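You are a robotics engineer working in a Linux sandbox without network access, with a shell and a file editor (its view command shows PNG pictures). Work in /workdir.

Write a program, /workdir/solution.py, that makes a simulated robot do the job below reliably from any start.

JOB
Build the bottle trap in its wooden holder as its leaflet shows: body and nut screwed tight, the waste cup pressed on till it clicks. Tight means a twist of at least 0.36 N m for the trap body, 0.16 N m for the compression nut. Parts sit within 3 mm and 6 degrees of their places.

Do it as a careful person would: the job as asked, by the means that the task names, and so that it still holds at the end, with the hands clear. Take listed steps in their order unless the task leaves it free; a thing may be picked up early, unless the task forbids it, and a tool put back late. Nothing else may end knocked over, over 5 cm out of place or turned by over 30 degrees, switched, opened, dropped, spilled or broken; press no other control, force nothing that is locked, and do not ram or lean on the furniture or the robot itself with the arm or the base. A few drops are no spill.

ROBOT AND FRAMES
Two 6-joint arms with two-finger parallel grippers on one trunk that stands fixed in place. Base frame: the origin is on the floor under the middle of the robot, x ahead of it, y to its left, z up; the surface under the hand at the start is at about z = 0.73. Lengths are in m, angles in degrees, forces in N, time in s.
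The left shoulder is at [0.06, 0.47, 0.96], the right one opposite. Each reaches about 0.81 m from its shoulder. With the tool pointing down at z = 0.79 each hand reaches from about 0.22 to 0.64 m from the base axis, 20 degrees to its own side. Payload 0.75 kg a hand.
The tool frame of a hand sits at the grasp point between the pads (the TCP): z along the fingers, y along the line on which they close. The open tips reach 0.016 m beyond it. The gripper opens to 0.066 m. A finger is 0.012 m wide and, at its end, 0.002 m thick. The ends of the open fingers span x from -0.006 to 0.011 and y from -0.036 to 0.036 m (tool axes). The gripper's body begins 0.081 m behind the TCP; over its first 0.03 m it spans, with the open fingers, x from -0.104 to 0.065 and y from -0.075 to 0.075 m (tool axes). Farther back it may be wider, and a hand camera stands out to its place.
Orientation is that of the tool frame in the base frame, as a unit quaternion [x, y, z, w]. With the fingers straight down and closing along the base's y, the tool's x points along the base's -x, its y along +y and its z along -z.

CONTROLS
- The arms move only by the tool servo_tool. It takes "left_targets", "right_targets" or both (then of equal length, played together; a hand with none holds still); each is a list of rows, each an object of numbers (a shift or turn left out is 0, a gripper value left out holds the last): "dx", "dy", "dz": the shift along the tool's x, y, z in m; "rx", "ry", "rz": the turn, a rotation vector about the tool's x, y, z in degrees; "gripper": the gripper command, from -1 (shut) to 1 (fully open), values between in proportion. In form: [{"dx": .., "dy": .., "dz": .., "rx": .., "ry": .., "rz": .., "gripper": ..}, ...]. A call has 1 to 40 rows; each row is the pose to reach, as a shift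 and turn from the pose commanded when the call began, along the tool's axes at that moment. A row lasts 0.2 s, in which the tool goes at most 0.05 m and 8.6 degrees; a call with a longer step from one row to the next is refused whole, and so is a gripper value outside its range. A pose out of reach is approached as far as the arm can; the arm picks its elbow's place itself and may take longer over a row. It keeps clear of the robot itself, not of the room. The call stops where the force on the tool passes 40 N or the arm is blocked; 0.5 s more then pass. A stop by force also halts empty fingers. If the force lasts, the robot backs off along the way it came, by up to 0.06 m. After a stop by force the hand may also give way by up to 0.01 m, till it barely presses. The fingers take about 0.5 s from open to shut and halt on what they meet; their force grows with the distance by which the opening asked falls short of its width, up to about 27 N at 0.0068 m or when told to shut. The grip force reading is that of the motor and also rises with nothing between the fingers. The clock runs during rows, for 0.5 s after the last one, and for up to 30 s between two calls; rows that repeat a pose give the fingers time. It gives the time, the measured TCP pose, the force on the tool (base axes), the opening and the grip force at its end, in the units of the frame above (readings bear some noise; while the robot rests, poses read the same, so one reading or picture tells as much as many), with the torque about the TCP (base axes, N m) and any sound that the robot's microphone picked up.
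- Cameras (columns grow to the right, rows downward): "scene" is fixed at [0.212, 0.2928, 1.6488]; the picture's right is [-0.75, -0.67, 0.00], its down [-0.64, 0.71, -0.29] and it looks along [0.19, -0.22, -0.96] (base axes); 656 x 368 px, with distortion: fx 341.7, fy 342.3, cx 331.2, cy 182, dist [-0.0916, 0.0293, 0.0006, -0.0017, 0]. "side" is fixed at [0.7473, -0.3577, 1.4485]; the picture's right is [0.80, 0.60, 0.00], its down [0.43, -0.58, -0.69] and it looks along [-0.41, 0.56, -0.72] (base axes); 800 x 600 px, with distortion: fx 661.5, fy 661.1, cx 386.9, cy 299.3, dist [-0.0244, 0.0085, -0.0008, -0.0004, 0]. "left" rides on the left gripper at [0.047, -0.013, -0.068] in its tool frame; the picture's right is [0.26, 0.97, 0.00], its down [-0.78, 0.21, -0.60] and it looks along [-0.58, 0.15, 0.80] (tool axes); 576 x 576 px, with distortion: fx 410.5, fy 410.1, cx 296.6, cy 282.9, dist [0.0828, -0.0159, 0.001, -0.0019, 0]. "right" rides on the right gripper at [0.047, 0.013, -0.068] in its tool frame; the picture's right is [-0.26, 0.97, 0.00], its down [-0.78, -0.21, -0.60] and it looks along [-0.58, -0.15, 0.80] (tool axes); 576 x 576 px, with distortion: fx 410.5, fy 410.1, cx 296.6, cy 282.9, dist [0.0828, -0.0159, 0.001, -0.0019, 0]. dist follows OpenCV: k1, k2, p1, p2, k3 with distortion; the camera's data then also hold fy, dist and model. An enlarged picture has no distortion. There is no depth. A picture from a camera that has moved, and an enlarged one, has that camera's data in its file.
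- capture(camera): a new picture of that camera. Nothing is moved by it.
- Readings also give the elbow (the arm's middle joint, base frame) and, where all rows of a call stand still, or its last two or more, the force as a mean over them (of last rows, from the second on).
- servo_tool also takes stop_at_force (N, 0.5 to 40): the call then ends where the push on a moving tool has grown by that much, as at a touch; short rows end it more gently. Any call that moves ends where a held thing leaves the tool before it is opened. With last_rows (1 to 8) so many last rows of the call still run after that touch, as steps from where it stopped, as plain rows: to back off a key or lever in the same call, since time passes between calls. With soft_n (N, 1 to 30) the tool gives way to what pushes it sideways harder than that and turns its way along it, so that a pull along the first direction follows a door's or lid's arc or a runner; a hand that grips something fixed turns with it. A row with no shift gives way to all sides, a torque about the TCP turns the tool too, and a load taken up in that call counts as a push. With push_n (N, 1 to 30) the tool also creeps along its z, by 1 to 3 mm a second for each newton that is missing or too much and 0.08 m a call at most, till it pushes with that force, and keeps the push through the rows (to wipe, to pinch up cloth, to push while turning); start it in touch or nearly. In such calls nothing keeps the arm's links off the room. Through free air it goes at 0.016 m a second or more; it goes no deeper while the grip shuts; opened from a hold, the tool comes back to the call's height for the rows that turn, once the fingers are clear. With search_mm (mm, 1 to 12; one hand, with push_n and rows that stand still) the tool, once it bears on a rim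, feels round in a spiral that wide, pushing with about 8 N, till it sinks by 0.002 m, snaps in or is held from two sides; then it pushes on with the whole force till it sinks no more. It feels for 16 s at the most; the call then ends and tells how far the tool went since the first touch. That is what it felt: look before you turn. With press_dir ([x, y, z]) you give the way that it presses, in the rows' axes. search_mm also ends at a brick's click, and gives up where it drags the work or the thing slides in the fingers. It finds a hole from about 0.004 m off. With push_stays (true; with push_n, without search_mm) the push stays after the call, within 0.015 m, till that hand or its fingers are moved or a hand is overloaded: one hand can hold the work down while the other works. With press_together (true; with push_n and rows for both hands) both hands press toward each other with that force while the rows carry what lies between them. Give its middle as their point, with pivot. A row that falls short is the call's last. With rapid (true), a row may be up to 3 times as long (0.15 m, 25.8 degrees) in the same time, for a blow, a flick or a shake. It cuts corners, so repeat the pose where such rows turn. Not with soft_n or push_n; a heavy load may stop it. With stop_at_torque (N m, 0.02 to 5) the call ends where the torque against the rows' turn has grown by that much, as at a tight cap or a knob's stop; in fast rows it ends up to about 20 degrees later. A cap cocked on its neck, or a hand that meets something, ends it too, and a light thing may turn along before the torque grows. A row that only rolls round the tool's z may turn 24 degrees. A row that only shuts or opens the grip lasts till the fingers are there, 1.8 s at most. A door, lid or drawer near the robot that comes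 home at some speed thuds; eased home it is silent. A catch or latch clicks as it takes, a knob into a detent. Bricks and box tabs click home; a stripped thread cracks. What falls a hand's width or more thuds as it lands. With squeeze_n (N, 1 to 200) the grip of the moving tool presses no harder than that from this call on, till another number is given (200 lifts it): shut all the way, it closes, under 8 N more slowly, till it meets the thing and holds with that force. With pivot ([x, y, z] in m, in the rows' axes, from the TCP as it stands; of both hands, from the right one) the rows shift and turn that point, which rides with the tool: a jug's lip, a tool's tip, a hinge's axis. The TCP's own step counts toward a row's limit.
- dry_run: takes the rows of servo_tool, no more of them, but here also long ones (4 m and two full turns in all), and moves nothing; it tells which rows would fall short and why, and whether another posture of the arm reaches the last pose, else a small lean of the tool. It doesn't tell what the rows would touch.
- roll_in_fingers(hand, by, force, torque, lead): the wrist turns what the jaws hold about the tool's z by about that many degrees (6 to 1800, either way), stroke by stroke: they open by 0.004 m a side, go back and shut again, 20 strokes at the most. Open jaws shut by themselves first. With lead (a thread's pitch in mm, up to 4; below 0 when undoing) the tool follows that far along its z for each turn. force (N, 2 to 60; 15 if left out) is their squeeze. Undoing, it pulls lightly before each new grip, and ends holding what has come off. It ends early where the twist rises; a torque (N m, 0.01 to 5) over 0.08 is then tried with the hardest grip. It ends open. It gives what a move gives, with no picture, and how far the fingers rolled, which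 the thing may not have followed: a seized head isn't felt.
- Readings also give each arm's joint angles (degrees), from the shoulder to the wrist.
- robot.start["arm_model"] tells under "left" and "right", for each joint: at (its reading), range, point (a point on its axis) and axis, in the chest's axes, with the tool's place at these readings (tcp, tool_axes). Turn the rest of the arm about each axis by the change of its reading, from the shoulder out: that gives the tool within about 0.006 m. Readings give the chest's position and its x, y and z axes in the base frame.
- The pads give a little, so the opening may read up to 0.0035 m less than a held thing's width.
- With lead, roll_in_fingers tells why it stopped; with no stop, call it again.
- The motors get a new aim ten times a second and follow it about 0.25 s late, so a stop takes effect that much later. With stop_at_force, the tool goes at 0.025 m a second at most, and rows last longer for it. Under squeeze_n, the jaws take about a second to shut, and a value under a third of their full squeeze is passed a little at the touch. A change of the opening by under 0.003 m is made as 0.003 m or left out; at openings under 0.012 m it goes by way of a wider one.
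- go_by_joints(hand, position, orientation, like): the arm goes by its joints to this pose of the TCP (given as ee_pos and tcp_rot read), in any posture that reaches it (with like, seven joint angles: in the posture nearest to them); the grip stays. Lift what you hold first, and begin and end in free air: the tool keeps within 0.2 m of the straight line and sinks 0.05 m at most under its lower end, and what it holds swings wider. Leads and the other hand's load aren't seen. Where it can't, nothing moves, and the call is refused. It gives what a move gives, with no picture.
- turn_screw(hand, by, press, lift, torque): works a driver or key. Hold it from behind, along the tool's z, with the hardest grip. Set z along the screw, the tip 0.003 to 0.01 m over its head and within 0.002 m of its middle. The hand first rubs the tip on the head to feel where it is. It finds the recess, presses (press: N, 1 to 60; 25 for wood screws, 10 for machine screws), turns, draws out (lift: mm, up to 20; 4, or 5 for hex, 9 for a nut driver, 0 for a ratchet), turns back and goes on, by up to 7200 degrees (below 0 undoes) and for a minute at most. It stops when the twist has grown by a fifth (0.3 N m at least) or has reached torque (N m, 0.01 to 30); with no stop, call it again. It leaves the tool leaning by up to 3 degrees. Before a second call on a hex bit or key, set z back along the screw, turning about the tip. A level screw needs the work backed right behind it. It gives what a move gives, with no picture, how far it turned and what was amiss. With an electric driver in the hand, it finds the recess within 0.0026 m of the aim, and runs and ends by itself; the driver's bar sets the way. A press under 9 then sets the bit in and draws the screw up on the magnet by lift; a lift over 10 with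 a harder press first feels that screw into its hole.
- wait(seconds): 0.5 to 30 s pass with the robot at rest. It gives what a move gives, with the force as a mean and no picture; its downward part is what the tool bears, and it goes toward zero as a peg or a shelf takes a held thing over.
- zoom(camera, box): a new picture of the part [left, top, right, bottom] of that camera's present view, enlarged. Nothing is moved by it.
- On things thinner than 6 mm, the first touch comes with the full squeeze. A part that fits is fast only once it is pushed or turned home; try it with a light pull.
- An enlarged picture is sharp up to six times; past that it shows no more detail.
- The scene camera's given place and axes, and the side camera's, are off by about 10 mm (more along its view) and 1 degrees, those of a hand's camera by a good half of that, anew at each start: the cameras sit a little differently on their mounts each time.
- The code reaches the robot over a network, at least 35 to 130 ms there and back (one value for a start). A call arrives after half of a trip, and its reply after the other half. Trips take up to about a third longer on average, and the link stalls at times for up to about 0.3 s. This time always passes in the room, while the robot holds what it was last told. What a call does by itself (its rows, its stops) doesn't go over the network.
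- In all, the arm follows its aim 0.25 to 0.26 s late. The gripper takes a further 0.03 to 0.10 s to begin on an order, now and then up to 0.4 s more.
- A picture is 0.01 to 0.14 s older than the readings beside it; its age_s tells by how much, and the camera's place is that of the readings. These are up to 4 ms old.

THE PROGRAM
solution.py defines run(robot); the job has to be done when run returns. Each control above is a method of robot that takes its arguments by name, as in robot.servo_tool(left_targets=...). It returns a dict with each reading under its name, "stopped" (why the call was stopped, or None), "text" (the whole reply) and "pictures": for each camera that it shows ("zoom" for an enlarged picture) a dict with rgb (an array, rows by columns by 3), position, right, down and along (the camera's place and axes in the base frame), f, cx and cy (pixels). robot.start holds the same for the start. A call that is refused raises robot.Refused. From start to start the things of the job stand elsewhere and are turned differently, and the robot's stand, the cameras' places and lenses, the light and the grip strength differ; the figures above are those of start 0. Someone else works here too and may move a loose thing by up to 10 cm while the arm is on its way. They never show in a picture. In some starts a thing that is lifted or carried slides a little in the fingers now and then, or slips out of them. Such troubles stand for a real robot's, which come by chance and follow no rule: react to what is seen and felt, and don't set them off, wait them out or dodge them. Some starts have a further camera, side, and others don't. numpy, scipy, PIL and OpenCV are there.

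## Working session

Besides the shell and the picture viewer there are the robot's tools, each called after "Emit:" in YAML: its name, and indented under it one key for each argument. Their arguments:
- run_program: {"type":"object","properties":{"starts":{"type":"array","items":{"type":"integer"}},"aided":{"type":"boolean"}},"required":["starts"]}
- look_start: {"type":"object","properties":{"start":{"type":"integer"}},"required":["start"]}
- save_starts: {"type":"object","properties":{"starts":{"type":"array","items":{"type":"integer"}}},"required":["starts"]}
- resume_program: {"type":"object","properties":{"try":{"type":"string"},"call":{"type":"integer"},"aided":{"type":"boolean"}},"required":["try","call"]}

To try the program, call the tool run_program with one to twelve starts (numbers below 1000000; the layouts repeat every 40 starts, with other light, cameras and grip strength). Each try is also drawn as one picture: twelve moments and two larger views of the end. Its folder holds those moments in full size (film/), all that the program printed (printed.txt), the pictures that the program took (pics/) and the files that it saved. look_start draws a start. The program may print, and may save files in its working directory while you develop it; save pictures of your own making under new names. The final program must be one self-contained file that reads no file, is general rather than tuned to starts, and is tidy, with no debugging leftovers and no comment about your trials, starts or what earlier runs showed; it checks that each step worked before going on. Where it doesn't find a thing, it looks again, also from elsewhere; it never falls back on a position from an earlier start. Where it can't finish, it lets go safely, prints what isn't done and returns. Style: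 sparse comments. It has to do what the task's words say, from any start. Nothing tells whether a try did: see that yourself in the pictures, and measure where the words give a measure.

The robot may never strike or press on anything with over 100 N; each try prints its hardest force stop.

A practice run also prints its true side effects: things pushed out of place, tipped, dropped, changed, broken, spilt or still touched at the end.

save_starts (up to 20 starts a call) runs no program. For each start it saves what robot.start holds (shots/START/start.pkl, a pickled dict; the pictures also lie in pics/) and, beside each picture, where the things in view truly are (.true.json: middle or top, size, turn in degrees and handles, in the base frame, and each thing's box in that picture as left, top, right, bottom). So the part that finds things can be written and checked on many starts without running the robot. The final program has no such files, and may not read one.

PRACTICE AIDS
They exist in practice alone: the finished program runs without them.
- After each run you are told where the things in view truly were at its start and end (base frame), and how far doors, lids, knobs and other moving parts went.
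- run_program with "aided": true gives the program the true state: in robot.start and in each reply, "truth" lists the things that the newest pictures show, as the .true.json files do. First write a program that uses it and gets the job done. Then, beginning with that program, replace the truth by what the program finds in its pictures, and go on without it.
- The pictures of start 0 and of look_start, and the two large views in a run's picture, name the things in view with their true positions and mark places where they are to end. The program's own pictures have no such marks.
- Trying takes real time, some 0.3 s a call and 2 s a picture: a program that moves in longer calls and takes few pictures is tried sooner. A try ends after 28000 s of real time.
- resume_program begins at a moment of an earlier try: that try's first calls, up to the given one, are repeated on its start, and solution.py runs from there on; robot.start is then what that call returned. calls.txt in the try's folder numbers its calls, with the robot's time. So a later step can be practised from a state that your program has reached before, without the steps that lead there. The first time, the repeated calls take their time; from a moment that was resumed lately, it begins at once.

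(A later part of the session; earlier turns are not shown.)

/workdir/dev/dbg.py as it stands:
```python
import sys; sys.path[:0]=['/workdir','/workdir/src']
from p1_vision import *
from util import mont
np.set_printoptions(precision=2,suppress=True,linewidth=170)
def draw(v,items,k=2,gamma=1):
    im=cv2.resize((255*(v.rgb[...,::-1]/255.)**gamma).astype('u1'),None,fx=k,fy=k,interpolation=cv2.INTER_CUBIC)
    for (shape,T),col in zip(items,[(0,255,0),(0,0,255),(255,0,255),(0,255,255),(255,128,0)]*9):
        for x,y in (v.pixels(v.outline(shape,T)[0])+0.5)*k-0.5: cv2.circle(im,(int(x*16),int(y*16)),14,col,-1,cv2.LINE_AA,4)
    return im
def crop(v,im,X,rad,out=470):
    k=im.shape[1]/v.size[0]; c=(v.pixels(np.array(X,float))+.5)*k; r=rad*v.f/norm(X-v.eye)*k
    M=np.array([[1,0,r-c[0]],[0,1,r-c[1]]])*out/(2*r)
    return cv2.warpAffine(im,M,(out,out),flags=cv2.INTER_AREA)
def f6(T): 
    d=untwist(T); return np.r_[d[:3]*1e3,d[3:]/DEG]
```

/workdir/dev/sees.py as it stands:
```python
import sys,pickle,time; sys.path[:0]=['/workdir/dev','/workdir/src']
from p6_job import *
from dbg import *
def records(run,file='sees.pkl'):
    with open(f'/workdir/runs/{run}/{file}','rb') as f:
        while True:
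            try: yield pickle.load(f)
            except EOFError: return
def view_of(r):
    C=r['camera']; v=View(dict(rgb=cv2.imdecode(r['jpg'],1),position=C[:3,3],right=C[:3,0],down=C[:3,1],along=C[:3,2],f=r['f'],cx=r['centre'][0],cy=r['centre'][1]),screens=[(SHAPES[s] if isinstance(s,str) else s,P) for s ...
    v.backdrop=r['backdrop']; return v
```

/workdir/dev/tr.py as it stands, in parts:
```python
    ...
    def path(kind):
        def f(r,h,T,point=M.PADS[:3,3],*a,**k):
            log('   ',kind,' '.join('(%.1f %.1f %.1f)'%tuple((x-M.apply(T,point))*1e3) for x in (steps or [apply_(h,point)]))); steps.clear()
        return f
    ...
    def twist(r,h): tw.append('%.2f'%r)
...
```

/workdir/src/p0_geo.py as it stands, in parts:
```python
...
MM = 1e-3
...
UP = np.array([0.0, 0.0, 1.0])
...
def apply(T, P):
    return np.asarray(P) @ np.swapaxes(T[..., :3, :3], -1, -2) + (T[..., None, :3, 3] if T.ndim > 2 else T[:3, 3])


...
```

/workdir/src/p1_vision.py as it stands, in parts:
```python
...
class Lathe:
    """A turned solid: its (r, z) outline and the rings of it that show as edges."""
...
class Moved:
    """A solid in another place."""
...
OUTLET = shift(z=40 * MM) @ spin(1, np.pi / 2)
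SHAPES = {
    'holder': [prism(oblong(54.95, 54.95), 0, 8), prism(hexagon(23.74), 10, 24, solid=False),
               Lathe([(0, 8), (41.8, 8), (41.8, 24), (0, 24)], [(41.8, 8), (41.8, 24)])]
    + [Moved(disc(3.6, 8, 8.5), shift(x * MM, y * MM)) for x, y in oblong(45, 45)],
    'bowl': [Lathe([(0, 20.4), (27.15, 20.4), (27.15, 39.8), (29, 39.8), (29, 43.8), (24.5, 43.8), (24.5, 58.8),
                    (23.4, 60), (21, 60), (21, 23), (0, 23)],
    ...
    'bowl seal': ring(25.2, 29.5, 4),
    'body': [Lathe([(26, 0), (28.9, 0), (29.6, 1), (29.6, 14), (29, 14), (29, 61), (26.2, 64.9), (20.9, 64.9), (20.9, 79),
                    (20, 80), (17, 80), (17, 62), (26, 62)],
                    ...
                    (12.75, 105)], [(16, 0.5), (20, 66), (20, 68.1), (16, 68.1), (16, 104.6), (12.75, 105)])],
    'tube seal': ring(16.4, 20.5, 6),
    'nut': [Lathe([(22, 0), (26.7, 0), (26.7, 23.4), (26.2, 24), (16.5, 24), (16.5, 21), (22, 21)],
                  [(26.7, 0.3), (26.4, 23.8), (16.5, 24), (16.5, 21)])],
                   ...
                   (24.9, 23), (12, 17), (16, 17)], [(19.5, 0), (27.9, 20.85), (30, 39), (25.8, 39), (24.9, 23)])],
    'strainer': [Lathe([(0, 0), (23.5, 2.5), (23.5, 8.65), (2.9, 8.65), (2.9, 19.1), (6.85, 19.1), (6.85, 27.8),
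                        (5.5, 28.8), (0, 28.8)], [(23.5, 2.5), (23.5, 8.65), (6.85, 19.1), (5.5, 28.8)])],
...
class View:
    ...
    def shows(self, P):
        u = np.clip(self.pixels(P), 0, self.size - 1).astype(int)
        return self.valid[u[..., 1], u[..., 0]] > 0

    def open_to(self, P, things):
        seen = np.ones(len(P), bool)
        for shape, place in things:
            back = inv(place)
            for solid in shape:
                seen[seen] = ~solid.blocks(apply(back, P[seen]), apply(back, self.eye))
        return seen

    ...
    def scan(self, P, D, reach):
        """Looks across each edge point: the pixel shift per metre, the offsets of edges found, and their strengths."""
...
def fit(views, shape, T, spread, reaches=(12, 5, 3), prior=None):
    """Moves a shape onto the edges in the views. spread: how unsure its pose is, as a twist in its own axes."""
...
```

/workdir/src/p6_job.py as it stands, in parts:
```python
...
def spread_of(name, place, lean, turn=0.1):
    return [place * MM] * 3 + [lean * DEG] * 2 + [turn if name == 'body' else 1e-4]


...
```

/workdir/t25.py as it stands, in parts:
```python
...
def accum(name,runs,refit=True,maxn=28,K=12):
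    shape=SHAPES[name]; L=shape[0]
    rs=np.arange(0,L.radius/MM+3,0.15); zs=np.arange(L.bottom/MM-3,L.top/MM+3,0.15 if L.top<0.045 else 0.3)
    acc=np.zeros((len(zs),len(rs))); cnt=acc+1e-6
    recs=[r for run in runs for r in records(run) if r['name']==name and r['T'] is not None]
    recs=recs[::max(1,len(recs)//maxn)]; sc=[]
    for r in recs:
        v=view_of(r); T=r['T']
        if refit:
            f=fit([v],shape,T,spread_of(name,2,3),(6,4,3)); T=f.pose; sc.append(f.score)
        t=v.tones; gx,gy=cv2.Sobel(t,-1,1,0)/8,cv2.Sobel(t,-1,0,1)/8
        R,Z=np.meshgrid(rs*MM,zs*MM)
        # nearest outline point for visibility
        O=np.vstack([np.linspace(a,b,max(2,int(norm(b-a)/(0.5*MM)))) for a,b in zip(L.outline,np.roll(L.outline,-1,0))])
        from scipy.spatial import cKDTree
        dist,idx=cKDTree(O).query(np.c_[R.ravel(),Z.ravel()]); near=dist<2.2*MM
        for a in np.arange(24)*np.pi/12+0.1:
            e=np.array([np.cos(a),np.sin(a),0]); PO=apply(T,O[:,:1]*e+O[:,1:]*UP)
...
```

View /workdir/v/a.png

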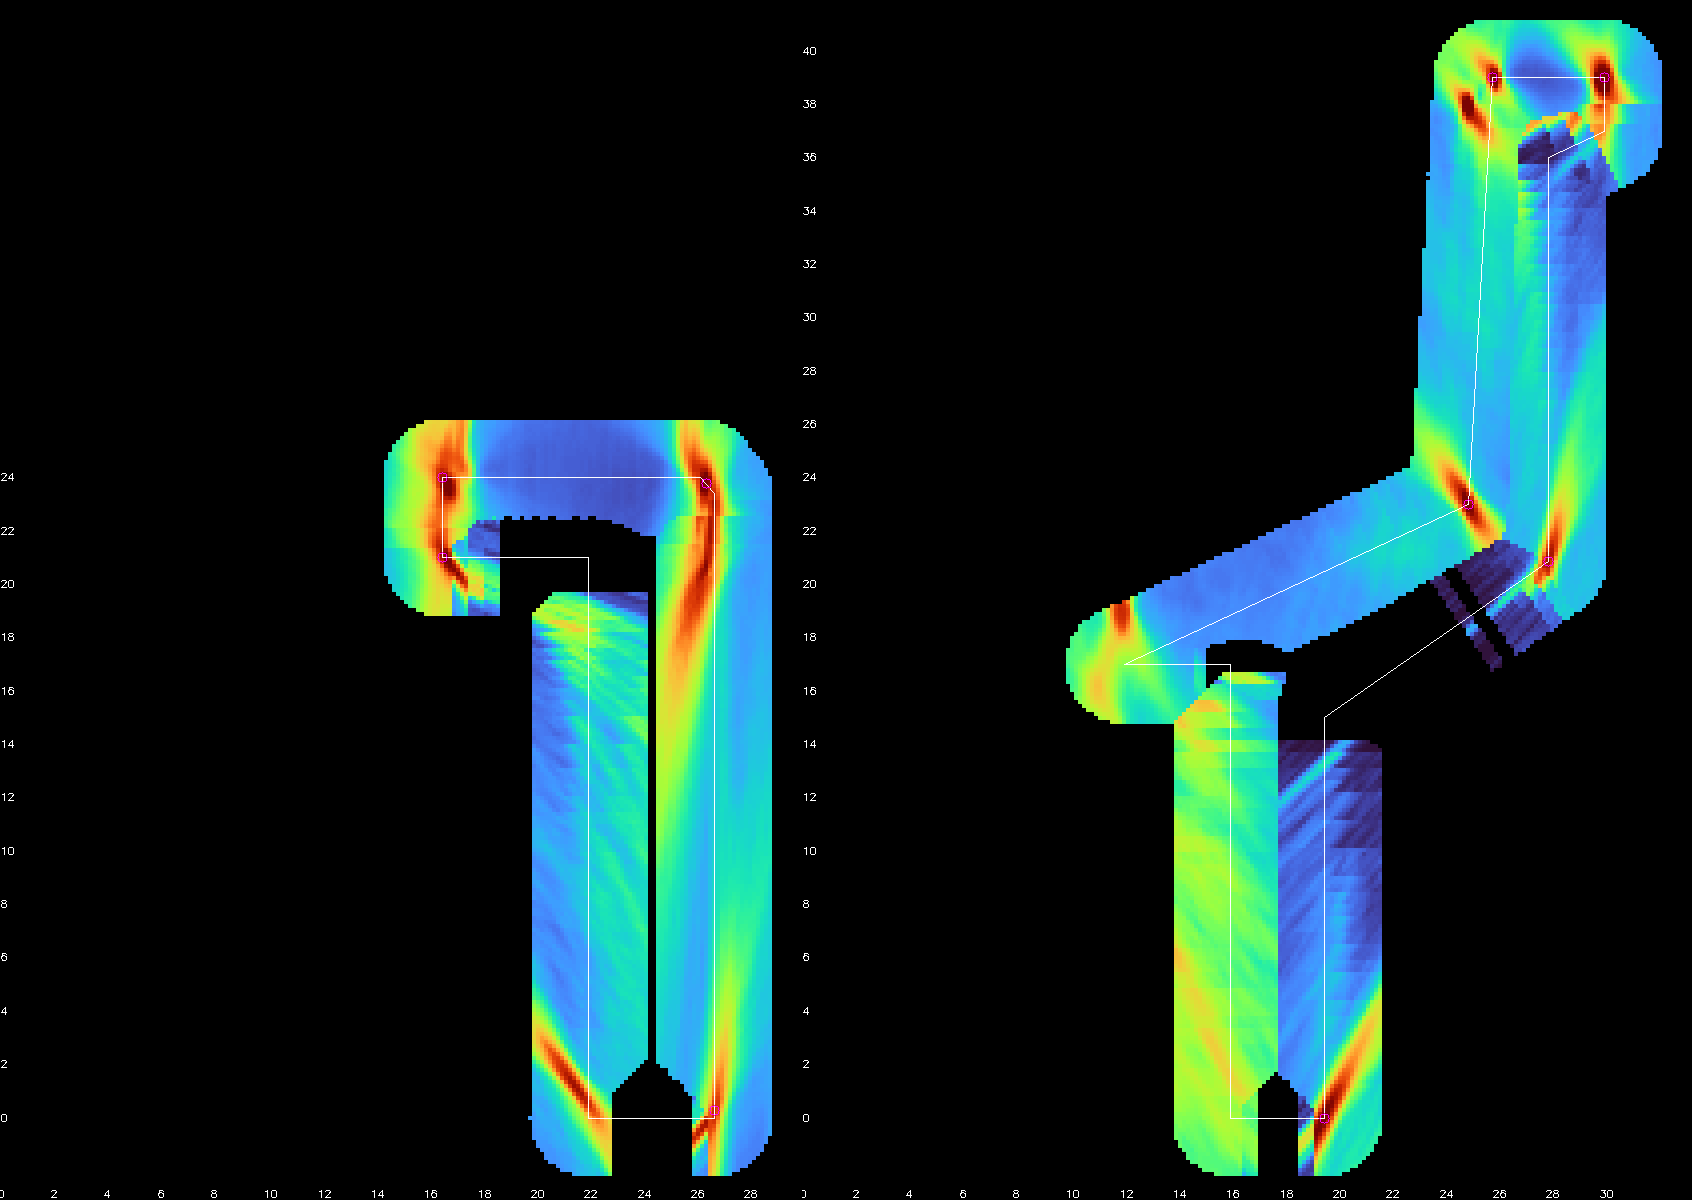

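View /workdir/v/b.png

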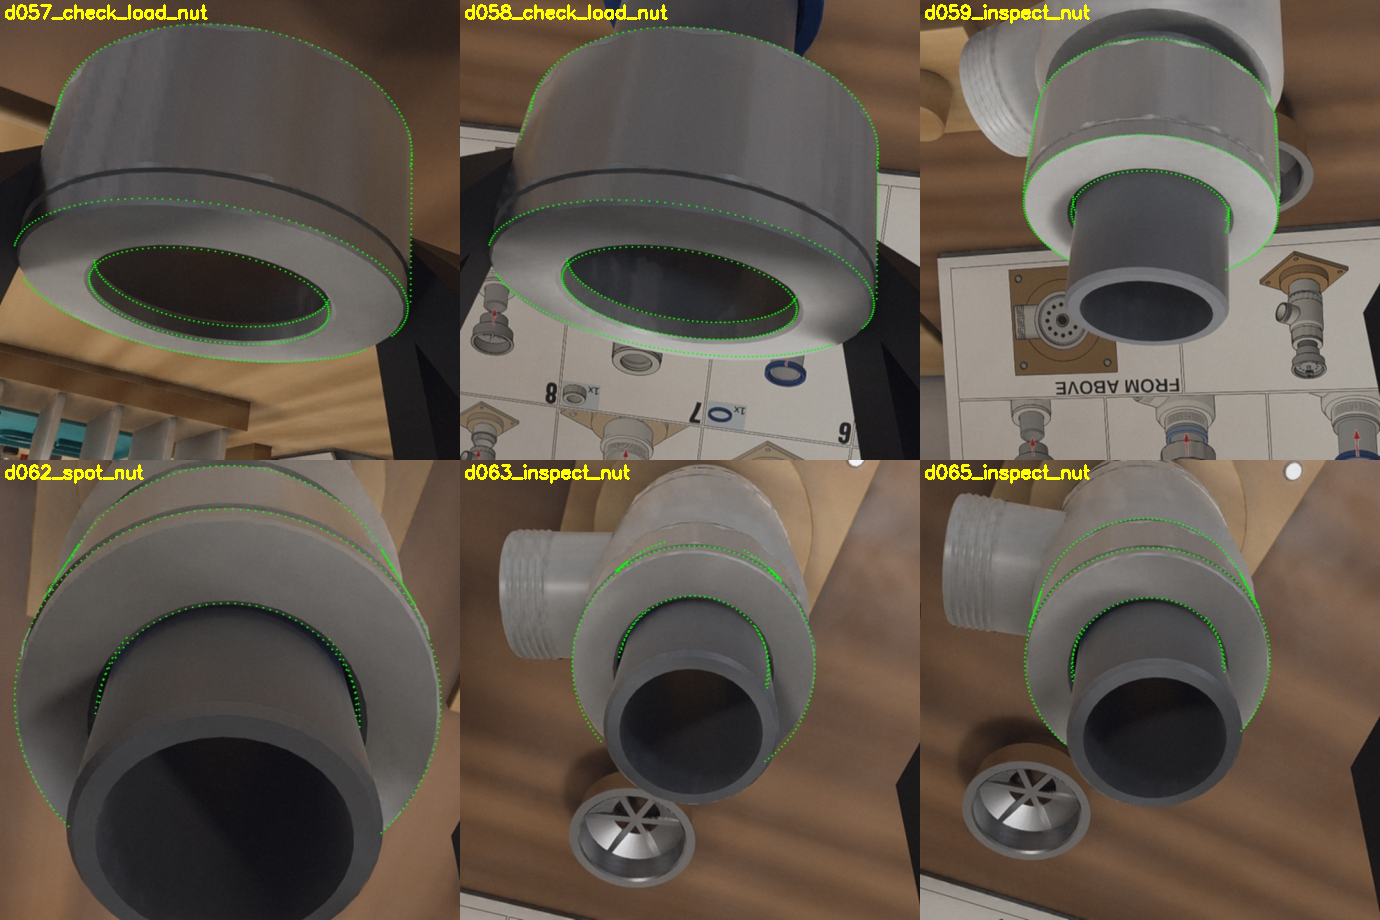

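```bash
cd /workdir; python t25.py 056 bowl body tube "tube seal" "bowl seal" strainer | cut -c1-900; python - <<'E'
import cv2
im=cv2.imread('v/a.png'); print(im.shape); cv2.imwrite('v/b.png',im[:,2000:]); cv2.imwrite('v/a.png',im[:,:2000])
E
```

```text
bowl 27 score 0.702 [(27.15, 21.0, 0.82), (21.0, 21.9, 0.56), (13.95, 23.4, 0.25), (25.05, 37.2, 0.31), (27.6, 38.7, 0.34), (29.1, 39.9, 0.61), (29.1, 43.8, 0.87), (24.45, 44.1, 0.66), (22.8, 47.7, 0.35), (24.9, 48.9, 0.66), (24.9, 51.0, 0.59), (24.9, 53.1, 0.57), (24.9, 54.9, 0.56), (26.4, 56.7, 0.41), (24.45, 59.1, 0.87), (21.0, 60.0, 0.93), (23.4, 60.0, 0.79), (21.9, 61.2, 0.46)]
body 50 score 0.641 [(26.1, -0.0, 0.83), (28.95, -0.0, 0.85), (25.2, 1.2, 0.68), (29.4, 1.5, 0.86), (24.3, 5.7, 0.49), (23.85, 6.9, 0.49), (24.3, 10.8, 0.45), (27.45, 13.2, 0.3), (25.35, 13.5, 0.34), (29.55, 14.1, 0.78), (26.7, 17.4, 0.33), (24.3, 19.8, 0.28), (27.0, 21.3, 0.32), (24.9, 22.2, 0.28), (24.15, 22.8, 0.28), (23.85, 25.5, 0.26), (25.5, 26.4, 0.3), (23.85, 29.7, 0.27), (25.65, 29.7, 0.26), (26.7, 32.1, 0.26), (29.4, 33.0, 0.42), (29.25, 34.2, 0.42), (27.45, 35.1, 0.25), (29.4, 35.7, 0.42), (31.05, 38.4, 0.3), (31.05, 40.8, 0.3), (24.15, 42.3, 0.26), (24.3, 44.1, 0.28), (31.05, 44.4, 0.27), (29.4, 46.8, 0.37), (29.4, 50.7, 0.36), (29.4, 54.9, 0.39), (24.3, 56.4, 0.75), (24.9, 59.1, 0.79), (16.8, 60.0, 0.76), (29.25, 60.3, 0.57), (17.85, 62.7, 0.6), (26.1, 64.8, 0.73), (20.7, 65.1, 0.74), (17.7, 65.4, 0.35), (21.15, 66.9, 0.8), (19.8, 67.8, 0.37), (15.0, 69.6, 0.3), (18.0, 69.6,
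tube 48 score 0.722 [(15.9, -1.8, 0.58), (14.7, -0.6, 0.44), (13.8, 0.6, 0.52), (15.9, 0.9, 0.7), (12.3, 1.8, 0.55), (16.2, 3.3, 0.64), (11.7, 4.5, 0.5), (11.25, 6.9, 0.48), (10.95, 10.2, 0.47), (10.95, 12.9, 0.48), (18.15, 13.5, 0.41), (10.8, 15.0, 0.46), (12.9, 18.6, 0.38), (16.65, 18.6, 0.38), (12.6, 20.4, 0.38), (18.0, 21.3, 0.35), (10.65, 21.9, 0.36), (10.65, 23.1, 0.36), (11.4, 23.7, 0.35), (10.65, 25.8, 0.38), (16.5, 26.7, 0.31), (13.2, 28.5, 0.31), (16.35, 28.5, 0.31), (14.4, 29.4, 0.27), (18.15, 30.9, 0.3), (11.55, 31.2, 0.33), (14.7, 31.2, 0.26), (16.2, 31.2, 0.29), (18.15, 33.0, 0.27), (16.35, 33.9, 0.3), (12.0, 36.9, 0.28), (12.9, 36.9, 0.28), (11.7, 39.3, 0.27), (16.05, 39.3, 0.34), (15.6, 40.8, 0.35), (16.2, 42.0, 0.34), (13.05, 42.3, 0.29), (18.0, 43.8, 0.25), (14.4, 44.4, 0.3), (13.8, 44.7, 0.26), (16.2, 45.0, 0.35), (16.35, 48.0, 0.35), (13.05, 48.6, 0.27), (15.9, 50.1, 
tube seal 32 score 0.882 [(20.55, 0.6, 0.96), (16.35, 0.9, 0.94), (16.5, 5.25, 0.93), (20.55, 5.7, 0.9), (17.1, 6.0, 0.87)]
bowl seal 47 score 0.817 [(25.05, -1.95, 0.31), (25.5, 0.3, 0.96), (29.55, 0.6, 0.96), (25.05, 1.2, 0.92), (25.2, 3.3, 0.8), (29.55, 3.6, 0.87), (25.8, 4.2, 0.7)]
strainer 20 score 0.856 [(23.4, 2.25, 0.8), (23.4, 6.0, 0.55), (15.6, 6.6, 0.26), (16.5, 6.6, 0.27), (5.55, 7.05, 0.3), (2.7, 8.55, 0.67), (23.55, 8.7, 0.94), (13.8, 9.0, 0.51), (17.85, 9.0, 0.51), (2.1, 9.6, 0.48), (6.15, 9.75, 0.26), (1.5, 11.4, 0.42), (3.0, 11.7, 0.49), (3.0, 13.5, 0.51), (4.65, 17.1, 0.78), (6.45, 18.45, 0.93), (7.05, 19.35, 0.92), (9.0, 22.2, 0.32), (7.2, 22.35, 0.46), (9.0, 24.0, 0.29), (8.25, 24.45, 0.29), (7.2, 24.75, 0.43), (5.25, 25.05, 0.3), (9.0, 26.25, 0.28), (7.05, 27.3, 0.82), (5.55, 28.8, 0.83)]
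(1110, 4022, 3)
```

View /workdir/v/a.png

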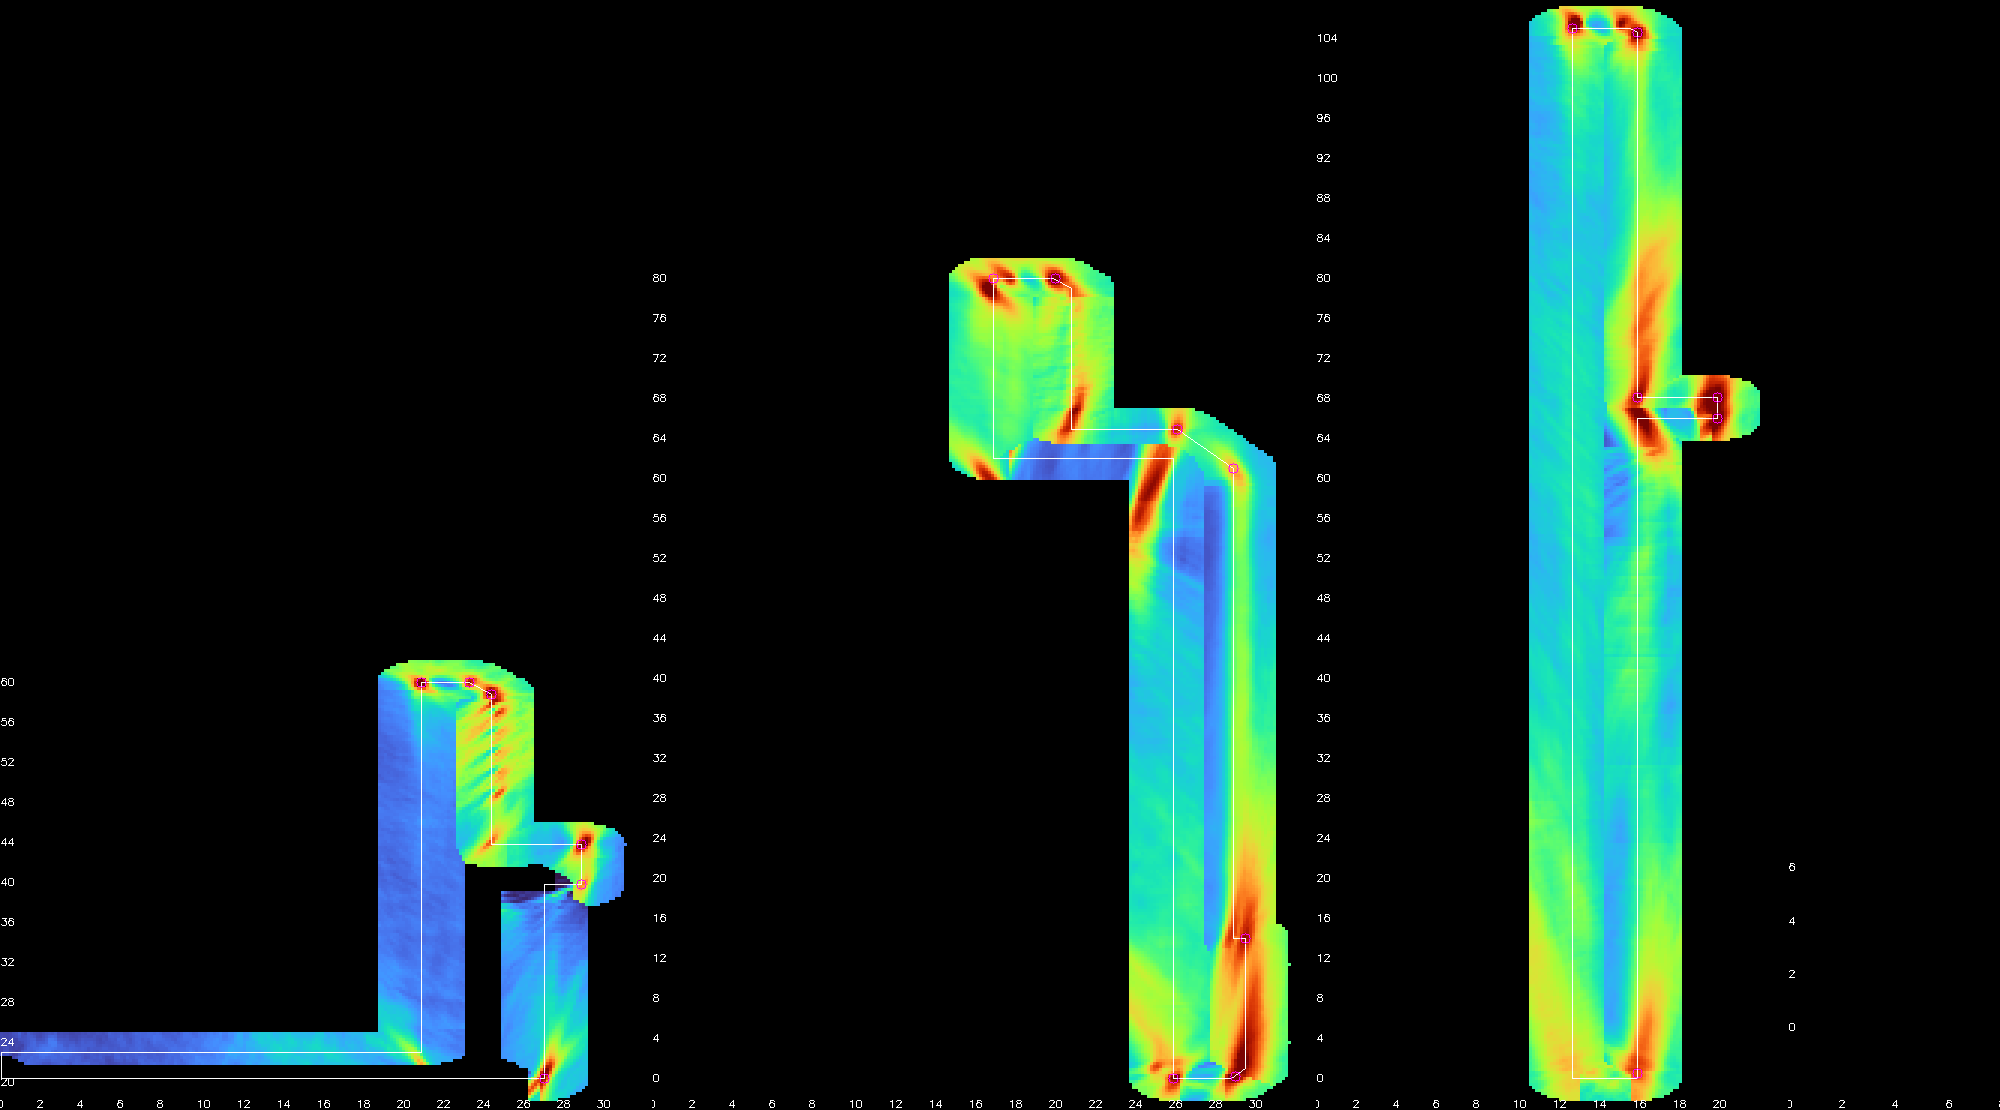

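```bash
cd /workdir; cat > t26.py <<'E'
import sys; sys.path[:0]=['dev','src']
from sees import *
import glob
runs=[d.split('/')[1] for d in glob.glob('runs/056*/sees.pkl')]
NEW={
'nut':([(22.5,0),(26.1,0),(26.6,0.5),(26.6,23.4),(26.1,24),(17.2,24),(16.6,23.4),(16.6,21),(22.5,21)],[(22.5,0),(26.6,0.4),(26.5,20.8),(26.3,23.8),(17.2,24),(16.6,23.4),(16.6,21)]),
'body':([(26, 0), (28.9, 0), (29.6, 1), (29.6, 14), (29.3, 14), (29.3, 60.5), (26.2, 64.9), (20.9, 64.9), (20.9, 79),(20, 80), (17.8, 80),(16.8,79), (16.8, 60), (26, 60)],[(26, 0), (29.1, 0.2), (29.6, 14), (29.3, 60.5), (26.2, 64.9),(20.9,65), (20.1, 80), (17.8, 80),(16.8,79)]),
'tube':([(12.75, 0), (16, 0), (16, 66), (20, 66), (20, 68.1), (16, 68.1), (16, 104.5), (15.3, 105.2),(12.75, 105.2)], [(16, 0.5),(16,66), (20, 66), (20, 68.1), (16, 68.1), (16, 104.5),(15.3,105.2), (12.75, 105.2)]),
'cup':([(16, 0), (19.5, 0), (19.5, 15), (27.9, 20.85), (27.9, 36), (30, 37), (30, 39), (25.9, 39),(24.9,38),(24.9, 23), (12, 19), (16, 17)], [(19.5, 0), (27.9, 20.85), (30, 39), (25.9, 39),(24.9,38), (24.9, 23)]),
}
for name in sys.argv[1:]:
    recs=[r for run in runs for r in records(run) if r['name']==name and r['T'] is not None]
    recs=recs[::max(1,len(recs)//26)]
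    V=[view_of(r) for r in recs]; Ts=[r['T'] for r in recs]
    o,rings=NEW[name]; rings=np.array(rings,float)
    def refit(shape,Ts):
        F=[max((fit([v],shape,T@twist(np.array(d)),spread_of(name,2,3),(6,4,3)) for d in([0]*6,[0,0,1e-3,0,0,0],[0,0,-1e-3,0,0,0],[0,0,2e-3,0,0,0])),key=lambda f:f.score) for v,T in zip(V,Ts)]
        return [f.pose for f in F],np.array([f.score for f in F])
    print(name,'old %.3f'%refit(SHAPES[name],Ts)[1].mean())
    for it in range(4):
        shape=[Lathe(o,rings)]+SHAPES[name][1:]
        Ts,sc=refit(shape,Ts); print('  %.3f min %.2f'%(sc.mean(),sc.min()))
        out=[]
        for k,(r,z) in enumerate(rings):
            rows=[]
            for v,T in zip(V,Ts):
                a=np.arange(120)*np.pi/60; E=np.c_[np.cos(a),np.sin(a),0*a]
                P=apply(T,(r*E+z*UP)*MM); D=np.c_[-E[:,1],E[:,0],0*a]@T[:3,:3].T
                s=v.open_to(P,[(shape,T)]+v.screens)&v.shows(P)
                if s.sum():
                    g,off,st=v.scan(P[s],D[s],8); rows.append((np.c_[(g*(E[s]@T[:3,:3].T)).sum(1),g@T[:3,2]]*MM,off,st,np.maximum(1,0.15*MM*norm(g,axis=1))[:,None]))
            if not rows: out.append('-'); continue
            J,off,st,lee=(np.vstack(c) for c in zip(*rows))
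            G=[(dr,dz) for dr in np.arange(-.3,.31,.05) for dz in np.arange(-.3,.31,.05)]
            S=[(st*np.exp(-.5*((off-(J@d)[:,None])/lee)**2)).max(1).mean()-0.05*np.dot(d,d) for d in G]
            rings[k]+=G[np.argmax(S)]; out.append('(%.2f,%.2f) %.2f n%d'%(*rings[k],max(S),len(J)))
    print('  ',' | '.join(out))
E
time python t26.py nut body tube cup
```

```text
nut old 0.702
  0.702 min 0.62
  0.753 min 0.68
  0.782 min 0.71
  0.786 min 0.71
   (21.50,1.00) 0.81 n342 | (26.60,0.15) 0.67 n1192 | - | (26.20,23.80) 0.84 n2744 | (17.30,24.20) 0.85 n2326 | (16.70,23.55) 0.85 n2227 | (16.70,20.75) 0.75 n1081
body old 0.643
  0.707 min 0.64
  0.727 min 0.66
  0.729 min 0.66
  0.731 min 0.66
   (26.15,0.05) 0.75 n1065 | (29.10,0.10) 0.84 n905 | (29.65,14.10) 0.73 n1325 | (29.30,59.85) 0.53 n3562 | (26.20,64.90) 0.74 n3372 | (20.75,64.95) 0.69 n2095 | (20.05,80.05) 0.80 n5212 | (17.85,80.00) 0.77 n5218 | (16.80,78.95) 0.86 n5104
tube old 0.724
  0.719 min 0.59
  0.806 min 0.63
  0.808 min 0.64
  0.809 min 0.66
   (15.90,0.45) 0.62 n789 | (16.15,65.55) 0.89 n184 | (19.75,65.50) 0.71 n1405 | (19.85,67.85) 0.68 n1708 | (16.05,68.35) 0.77 n1238 | (16.00,104.30) 0.80 n5067 | (15.20,105.35) 0.77 n5313 | (12.90,105.30) 0.94 n5331
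cup old 0.815
  0.851 min 0.77
  0.860 min 0.78
  0.860 min 0.78
  0.860 min 0.78
   (19.50,-0.00) 0.81 n481 | (27.95,21.00) 0.78 n1090 | (29.95,39.00) 0.91 n3181 | (25.90,39.00) 0.86 n3319 | (24.90,37.95) 0.86 n3319 | (24.90,23.10) 0.83 n1657
real	2m26.382s
user	2m22.467s
sys	0m0.449s
```

```bash
cd /workdir; cat > e.py <<'E'
from dev.ed import *
cut(P1,"    'body': [Lathe(","    'tube seal': ring","""    'body': [Lathe([(26.1, 0), (29, 0), (29.6, 1), (29.6, 14), (29.3, 14), (29.3, 60), (26.2, 64.9), (20.9, 64.9),
                    (20.9, 79), (20, 80), (17.8, 80), (16.8, 79), (16.8, 60), (26.1, 60)],
                   [(26.1, 0), (29.1, 0.1), (29.6, 14), (29.3, 60), (26.2, 64.9), (20.8, 64.9), (20, 80), (17.8, 80),
                    (16.8, 79)]),
             Moved(Lathe([(15, 27), (17.55, 27), (17.55, 51.1), (17, 52.1), (15, 52.1)], [(17, 52.1), (15, 52.1)]),
                   OUTLET)],
    'tube': [Lathe([(12.9, 0), (16, 0), (16, 65.4), (19.9, 65.4), (19.9, 67.8), (16, 67.8), (16, 104), (15.2, 105),
                    (12.9, 105)],
                   [(15.9, 0.3), (16.1, 65.3), (19.8, 65.3), (19.9, 67.6), (16, 68), (16, 104), (15.2, 105), (12.9, 105)])],
""")
cut(P1,"    'nut': [Lathe(","    'strainer': [","""    'nut': [Lathe([(22.4, 0), (26.6, 0), (26.6, 23.3), (26.1, 24), (17.3, 24), (16.7, 23.4), (16.7, 20.7), (22.4, 20.7)],
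                  [(22.4, 0), (26.6, 0), (26.6, 20.6), (26.2, 23.7), (17.3, 24), (16.7, 23.4), (16.7, 20.7)])],
    'cup': [Lathe([(16, 0), (19.5, 0), (19.5, 15), (27.9, 21), (27.9, 36), (30, 37), (30, 39), (25.9, 39), (24.9, 38),
                   (24.9, 23), (12, 19), (16, 17)], [(19.5, 0), (27.9, 21), (30, 39), (25.9, 39), (24.9, 38), (24.9, 23)])],
""")
E
python e.py; sed -i 's/f=fit(\[v\],shape,T,spread_of(name,2,3),(6,4,3)); T=f.pose/f=max((fit([v],shape,T@shift(z=z*MM),spread_of(name,2,3),(6,4,3)) for z in(0,1,2,-1)),key=lambda f:f.score); T=f.pose/' t25.py;  python t25.py 056 nut | cut -c1-900
```

```text
nut 55 score 0.776 [(26.25, -0.6, 0.84), (21.6, 0.75, 0.8), (24.0, 3.15, 0.29), (23.4, 4.95, 0.28), (22.95, 5.85, 0.29), (24.0, 6.45, 0.31), (23.85, 7.05, 0.31), (22.5, 7.5, 0.28), (28.05, 7.5, 0.29), (22.35, 8.25, 0.26), (23.1, 8.7, 0.29), (28.5, 9.15, 0.26), (24.0, 9.6, 0.31), (23.1, 11.1, 0.3), (23.85, 11.1, 0.3), (27.0, 11.85, 0.28), (23.25, 12.15, 0.27), (26.85, 12.9, 0.28), (21.75, 13.05, 0.25), (23.7, 13.05, 0.3), (21.9, 14.1, 0.28), (23.85, 14.7, 0.39), (21.15, 17.25, 0.42), (21.45, 18.45, 0.56), (20.85, 18.75, 0.56), (26.55, 19.95, 0.88), (16.8, 20.4, 0.84), (18.6, 22.35, 0.48), (16.65, 23.4, 0.9), (26.25, 23.7, 0.85), (17.25, 24.15, 0.84)]
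```

View /workdir/v/a.png

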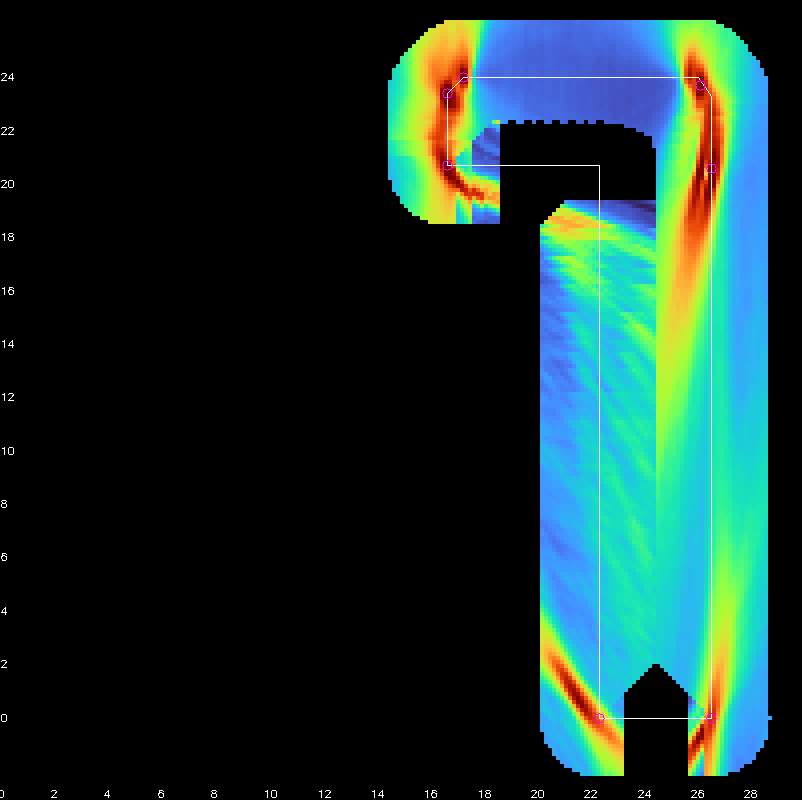

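```bash
cd /workdir; sed -i 's/(26.6, 20.6), (26.2, 23.7)/(26.6, 20.2), (26.2, 23.7)/' src/p1_vision.py; cat t21.py; echo ----; cat t13.py; echo ----; head -30 t20.py t19.py t12.py | cut -c1-200; ls shots | wc -l; ls shots/1 shots/1/pics
```

```text
import sys; sys.path.insert(0,'dev')
from sees import *
for r in records('053_start12'):
    if r['caller']=='check_load' and 12<r['n']<56: continue
    v=view_of(r); st=r['starts']
    if len(st)>20: st=st[:-18]+cocked(r['name'],st[-19])
    t=time.time(); T,w=identify(v,r['name'],st,*r['args'])
    print(r['n'],r['caller'],r['name'],len(st),'%.2f'%w,T[:3,3]*1e3,'%.1f'%(lean_of(T)/DEG),'' if r['T'] is None else f6(inv(r['T'])@T),'%.1fs'%(time.time()-t))
----
import sys,pickle,time; sys.path[:0]=['/workdir/dev','/workdir/src']
from p5_plan import *
from dbg import *
from util import start
class R:
    Refused=KeyError
    def go_by_joints(s,**k): raise KeyError
def desc(g): 
    return 'p%d'%round(np.arctan2(-(inv(spin(2,heading(g[:3,1])-np.pi/2))@g)[0,2]*-1,-g[2,2])/DEG)
for s in eval(sys.argv[1]):
    r=R(); r.start=start(s); w=Planner(r); w.hands=[Hand(r,sd) for sd in('left','right')]; w.things=pickle.load(open(f'v/things{s}.pkl','rb'))
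    H=w.things['holder']; t=time.time(); out=[]
    def relay(name):
        c,hand,hold,g=w.any_grasp(name)
        if c==np.inf: out.append(name+' NOGRASP'); return
        if name!='body': g=spin(2,np.pi/2-heading(g[:3,1]))@g
        S=w.station(hand,name,g,hold.opening); w.things[name]=S
        out.append('[%s moved %s %.1f %s to %.2f %.2f lean %d]'%(name,hand.side[0],c,desc(g),*S[:2,3],lean_of(S)/DEG))
    for name in PARTS:
        for other in PARTS[PARTS.index(name)+1:]:
            if w.in_the_way(other): relay(other)
        c,hand,hold,g=w.direct_grasp(name)
        if c>14: out.append('(%.0f)'%c); relay(name); c,hand,hold,g=w.direct_grasp(name)
        out.append('%s %s %.1f %s;'%(name,hand.side[0],c,desc(g)))
        w.things[name]=w.seat(name,SEATS[name].home); w.fixed.append(name)
        if name in('body','nut'):
            hand,g,a=w.stroke(name,NECK if name=='body' else KNURL,27); out.append('<%s %d %s>'%(hand.side[0],a/DEG,desc(g)))
    print(s,H[:2,3],'%.1fs'%(time.time()-t),' '.join(out))
----
==> t20.py <==
from t19 import *
import tr
ims=[]
for run,s in [('051',12),('051',3),('051',0),('051',6),('051',7),('051',8)]:
    b=tr.load(f'runs/{run}_start{s}/cal.pkl',None)
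    for h in b.hands:
        h0,views=setup(run,s,h.side); old=h.camera.copy(); h.mount=h0.mount; h.width=h0.width; h.error[15:]=0
        h.calibrate(loose=True); loose=h.camera.copy(); sc=h.find_mount(views); fing=h.camera.copy(); h.calibrate()
        res=np.array([f6(inv(p)@h.tool_at(q)@h.camera@inv(sn)@p) for q,sn,p,w in h.sightings])
        print(s,h.side[0],'%.2f'%sc,'nom',(h.camera[:3,3]-h0.mount[:3,3])*1e3,rotvec(h.camera[:3,:3]@h0.mount[:3,:3].T)/DEG,'loose',(loose[:3,3]-h.camera[:3,3])*1e3,'fing',f6(inv(h.camera)@fing),'rms 

==> t19.py <==
import sys,json,glob; sys.path[:0]=['dev','src']
from p6_job import *
from dbg import *
import pickle
from util import start
def loadpic(f):
    d=json.load(open(f[:-4]+'.json')); d['rgb']=cv2.imread(f)[...,::-1].copy(); return d
class R:
    Refused=KeyError
    def go_by_joints(s,**k): raise KeyError
def setup(run,s,side):
    r=R(); r.start=start(s); h=Hand(r,side)
    views=[View(loadpic(f)) for f in sorted(glob.glob(f'runs/{run}_start{s}/pics/*_{side}.png'))[1:10]]
    return h,views
if __name__=='__main__':
  ims=[]
  for run,s,side in [('051',12,'right'),('051',12,'left'),('051',3,'left'),('051',0,'right'),('051',6,'left'),('051',0,'left')]:
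    h,views=setup(run,s,side); m0=h.mount.copy(); sc=h.find_mount(views)
    rgb=np.median([v.rgb for v in views],0).astype('u1')
    v=View(dict({k:h.lens[k] for k in('position','right','down','along','f','cx','cy')},rgb=rgb),h.mount)
    ims.append(draw(v,[(finger_outline(h.width),np.eye(4))],1,.6)); print(s,side,sc,(h.mount[:3,3]-m0[:3,3])*1e3)
  mont(ims,3,'v/a.png',.8)

==> t12.py <==
import sys,pickle; sys.path[:0]=['dev','src']
from ex import *
from util import plots
class R: pass
ALL=[]
for s in range(4):
    D,start=pickle.load(open(f'runs/036_start{s}/fr.pkl','rb')); r=R(); r.start=start
    for sd in D:
        A=Hand(r,sd); q,aim,way,dq,eff=(np.array(c) for c in zip(*D[sd]))
        e,w,t=A.levers(q); lead=(aim-q)/DEG
        band=np.array([A.friction(x) for x in q])/DEG
        res=lead-np.where(way>0,band[:,1],band[:,0])
        print(s,sd[0],'back',np.array([res[way[:,j]<0,j].mean() for j in range(6)]),'forth',np.array([res[way[:,j]>0,j].mean() for j in range(6)]),'sd',np.array([np.sqrt((res[way[:,j]>0,j].var()+res[w
        ALL.append((q,lead,way,e,w,t,dq,eff,res))
q,lead,way,e,w,t,dq,eff,res=(np.concatenate(c) for c in zip(*ALL))
cols=[(0,0,0),(0,0,255),(0,160,0),(255,0,0),(200,0,200),(0,160,160),(160,160,0),(120,120,120)]
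X=[lambda a:a[0][:,0],lambda a:a[3]+a[4]+a[5]*.5,lambda a:a[4]-a[3]+.6*(a[5]-a[4]),lambda a:np.sin(a[0][:,3])*np.sin(a[0][:,4]),lambda a:a[5]-a[4],lambda a:a[0][:,5]]
plots([(str(j),[(X[j](a),a[1][:,j],c) for a,c in zip(ALL,cols)]) for j in range(6)],3,'v/a.png',460,360)
for j in range(6):
  for d in (-1,1):
    m=way[:,j]*d>0; F=np.c_[np.ones(m.sum()),e[m],w[m]-e[m],t[m]-w[m]] if j in(1,2,4) else np.ones((m.sum(),1))
    c=np.linalg.lstsq(F,lead[m,j],rcond=None)[0]; print(j,d,c,'sd %.2f'%(lead[m,j]-F@c).std())
print()
p=q[:,1]+q[:,2]; s3=np.sin(p)*np.sin(q[:,3])*np.sin(q[:,4]); s4=-np.cos(p)*np.sin(q[:,4])-np.sin(p)*np.cos(q[:,3])*np.cos(q[:,4])
for j,F in ((1,np.c_[0*e+1,e,w+.3*(t-w)]),(2,np.c_[0*e+1]),(2,np.c_[0*e+1,w-e+.5*(t-w)]),(2,np.c_[0*e+1,way[:,1]]),(3,np.c_[0*e+1,s3]),(4,np.c_[0*e+1,s4]),(4,np.c_[0*e+1,s4,way[:,1],way[:,2]])):
  for d in (-1,1):
    m=way[:,j]*d>0; c=np.linalg.lstsq(F[m],lead[m,j],rcond=None)[0]; print(j,d,c,'sd %.2f'%(lead[m,j]-F[m]@c).std())
print(e.min(),e.max(),w.min(),w.max())
20
shots/1:
pics
start.pkl

shots/1/pics:
000_left.json
000_left.png
000_left.true.json
000_right.json
000_right.png
000_right.true.json
000_scene.json
000_scene.png
000_scene.true.json
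000_side.json
000_side.png
000_side.true.json
```

```bash
cd /workdir; grep -l "things{" t*.py; grep -l "survey" t*.py; ls v | head -50; cat t11.py | cut -c1-220; cat t10.py | cut -c1-220 | head -40; cat dev/dbg.py
```

```text
t13.py
t14.py
t2.py
t2.py
t3.py
t4.py
D.pkl
L0.pkl
Ts.pkl
Ts2.pkl
a.png
b.png
c.png
ck_a.pkl
ck_b.pkl
ck_c.pkl
ck_d.pkl
ck_e.pkl
ck_f.pkl
ck_g.pkl
ck_h.pkl
ck_i.pkl
ck_j.pkl
ck_k.pkl
d.png
dry.pkl
fric.pkl
moves_all.pkl
sc0.png
sc12.png
sc18.png
sc6.png
summ.txt
things0.pkl
things1.pkl
things2.pkl
things3.pkl
things4.pkl
things5.pkl
things6.pkl
things7.pkl
things8.pkl
things9.pkl
vox.npy
import sys,pickle; sys.path[:0]=['dev','src']
from ex import *
class R: pass
def loadset(s):
    D,H,start=pickle.load(open(f'runs/034_start{s}/cal.pkl','rb')); r=R(); r.start=start
    for sd in D:
        A=Hand(r,sd); data,mount=D[sd]; A.mount=mount
        q,aim,seen,info,sc=(np.array(c) for c in zip(*data))
        cover=inv(info+np.eye(6))+np.diag([.2*MM]*3+[.08*DEG]*3)**2
        W=np.swapaxes(np.linalg.cholesky(inv(cover)),1,2)
        yield s,A,H,q,aim,seen,W,sc,cover
def grav(A,q):
    "unit gravity torque features per joint for point masses"
    el,wr,tl=A.chain(q)
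    f=[]
    for qq in q:
        e=np.vstack([np.zeros(6),1e-6*np.eye(6)])
        el,wr,tl=A.chain(qq+e)
        z=lambda T,p=(0,0,0):(lambda z:(z[1:]-z[0])/1e-6)((T@shift(*p))[:,2,3])
        f.append([z(el),z(wr),z(tl,(0,0,-.1)),z(tl,(.05,0,-.1))-z(tl,(0,0,-.1)),z(tl,(0,.05,-.1))-z(tl,(0,0,-.1))])
    return np.array(f)  # n, feature, joint
def run(name,feat,prior,sets,verbose=False):
    out=[]
    for s,A,H,q,aim,seen,W,sc,cover in sets:
        F=feat(A,q,aim)  # n,6,k
        k=F.shape[2]; S=np.r_[Arm.SPREAD[:6],Arm.SPREAD[9:15],[2*MM]*3,[.4*DEG]*3,prior]
        def D(x,i=slice(None)):
            e=x*S
            T=shift(*A.shoulder)@twist(e[6:12])@shift(*-A.shoulder)@A.ideal(q[i]+e[:6]+F[i]@e[18:])
            return untwist(inv(H)@T@A.mount@twist(e[12:18])@inv(seen[i])@H)
        def fitx(i): return least_squares(lambda x:np.r_[np.einsum('nij,nj->ni',W[i],D(x,i)).ravel(),x],np.zeros(len(S)),loss='soft_l1',f_scale=2).x
        x=fitx(slice(None)); r=D(x); chi=np.einsum('nij,nj->ni',W,r)
        x8=fitx(slice(0,8)); r8=D(x8)[8:]
        rms=lambda r:np.sqrt((r**2).mean(0))/np.r_[[MM]*3,[DEG]*3]
        print(name,s,A.side[0],len(q),'rms',rms(r),'chi %.2f'%np.sqrt((chi**2).mean()),'pred8',rms(r8))
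        if verbose: print('    off',x[:6]*S[:6]/DEG,'cam',x[12:18]*S[12:18]/np.r_[[MM]*3,[DEG]*3],'\n    extra',x[18:]*S[18:]/DEG)
        out.append((x*S,r))
    return out
sets=[d for s in (4,11) for d in loadset(s)]
def cur(A,q,aim):
    return np.stack([A.offsets(q,np.eye(21)[k]) for k in (6,7,8)],-1)
def diag(M): return M[:,:,None]*np.eye(6)
def g1(A,q,aim):
    G=grav(A,q); return diag(-(G[:,0]*1+G[:,1]*1+G[:,2]*1))[:,:,1:]
if __name__=='__main__':
    for d in sets: print('meas sd',np.sqrt(np.diagonal(d[8],axis1=1,axis2=2)).mean(0)/np.r_[[MM]*3,[DEG]*3],d[7].mean())
    run('cur',cur,[DEG]*3,sets,True)
    run('grav',g1,[DEG,DEG,5*DEG,5*DEG,5*DEG],sets,True)
    run('grav+gain',lambda A,q,a:np.concatenate([g1(A,q,a),diag(q-q.mean(0))],2),[DEG,DEG,5*DEG,5*DEG,5*DEG]+[DEG]*6,sets,True)
    run('grav+sin',lambda A,q,a:np.concatenate([g1(A,q,a),diag(np.sin(q)),diag(np.cos(q))],2),[DEG,DEG,5*DEG,5*DEG,5*DEG]+[DEG]*12,sets,True)
    run('grav+lash',lambda A,q,a:np.concatenate([g1(A,q,a),diag(np.tanh(g1(A,q,a).sum(2)/.005))[:,:,3:]],2),[DEG,DEG,5*DEG,5*DEG,5*DEG]+[DEG]*3,sets,True)
from util import *
np.set_printoptions(precision=3,suppress=True)
for s in range(20):
    t=truth(s); 
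    H=np.array(t['soap tank']['centre'][:2])+[.12,-.325] if 'soap tank' in t else None
    l=t.get('trap leaflet'); 
    print(s,H,l and (l['centre'],l['size'],l['yaw'],l['tilt']), 'stand',np.array(t['tube stand']['centre'][:2])-H if 'tube stand' in t and H is not None else None, 'side' in start(s)['pictures'])
print(set(k for s in range(20) for k in truth(s)))
ims=[cv2.resize(bgr(start(s)['pictures']['scene']),(460,258)) for s in range(0,18,2)]
mont(ims,3,'v/a.png',labels=range(0,18,2))
import sys; sys.path[:0]=['/workdir','/workdir/src']
from p1_vision import *
from util import mont
np.set_printoptions(precision=2,suppress=True,linewidth=170)
def draw(v,items,k=2,gamma=1):
    im=cv2.resize((255*(v.rgb[...,::-1]/255.)**gamma).astype('u1'),None,fx=k,fy=k,interpolation=cv2.INTER_CUBIC)
    for (shape,T),col in zip(items,[(0,255,0),(0,0,255),(255,0,255),(0,255,255),(255,128,0)]*9):
        for x,y in (v.pixels(v.outline(shape,T)[0])+0.5)*k-0.5: cv2.circle(im,(int(x*16),int(y*16)),14,col,-1,cv2.LINE_AA,4)
    return im
def crop(v,im,X,rad,out=470):
    k=im.shape[1]/v.size[0]; c=(v.pixels(np.array(X,float))+.5)*k; r=rad*v.f/norm(X-v.eye)*k
    M=np.array([[1,0,r-c[0]],[0,1,r-c[1]]])*out/(2*r)
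    return cv2.warpAffine(im,M,(out,out),flags=cv2.INTER_AREA)
def f6(T): 
    d=untwist(T); return np.r_[d[:3]*1e3,d[3:]/DEG]
```

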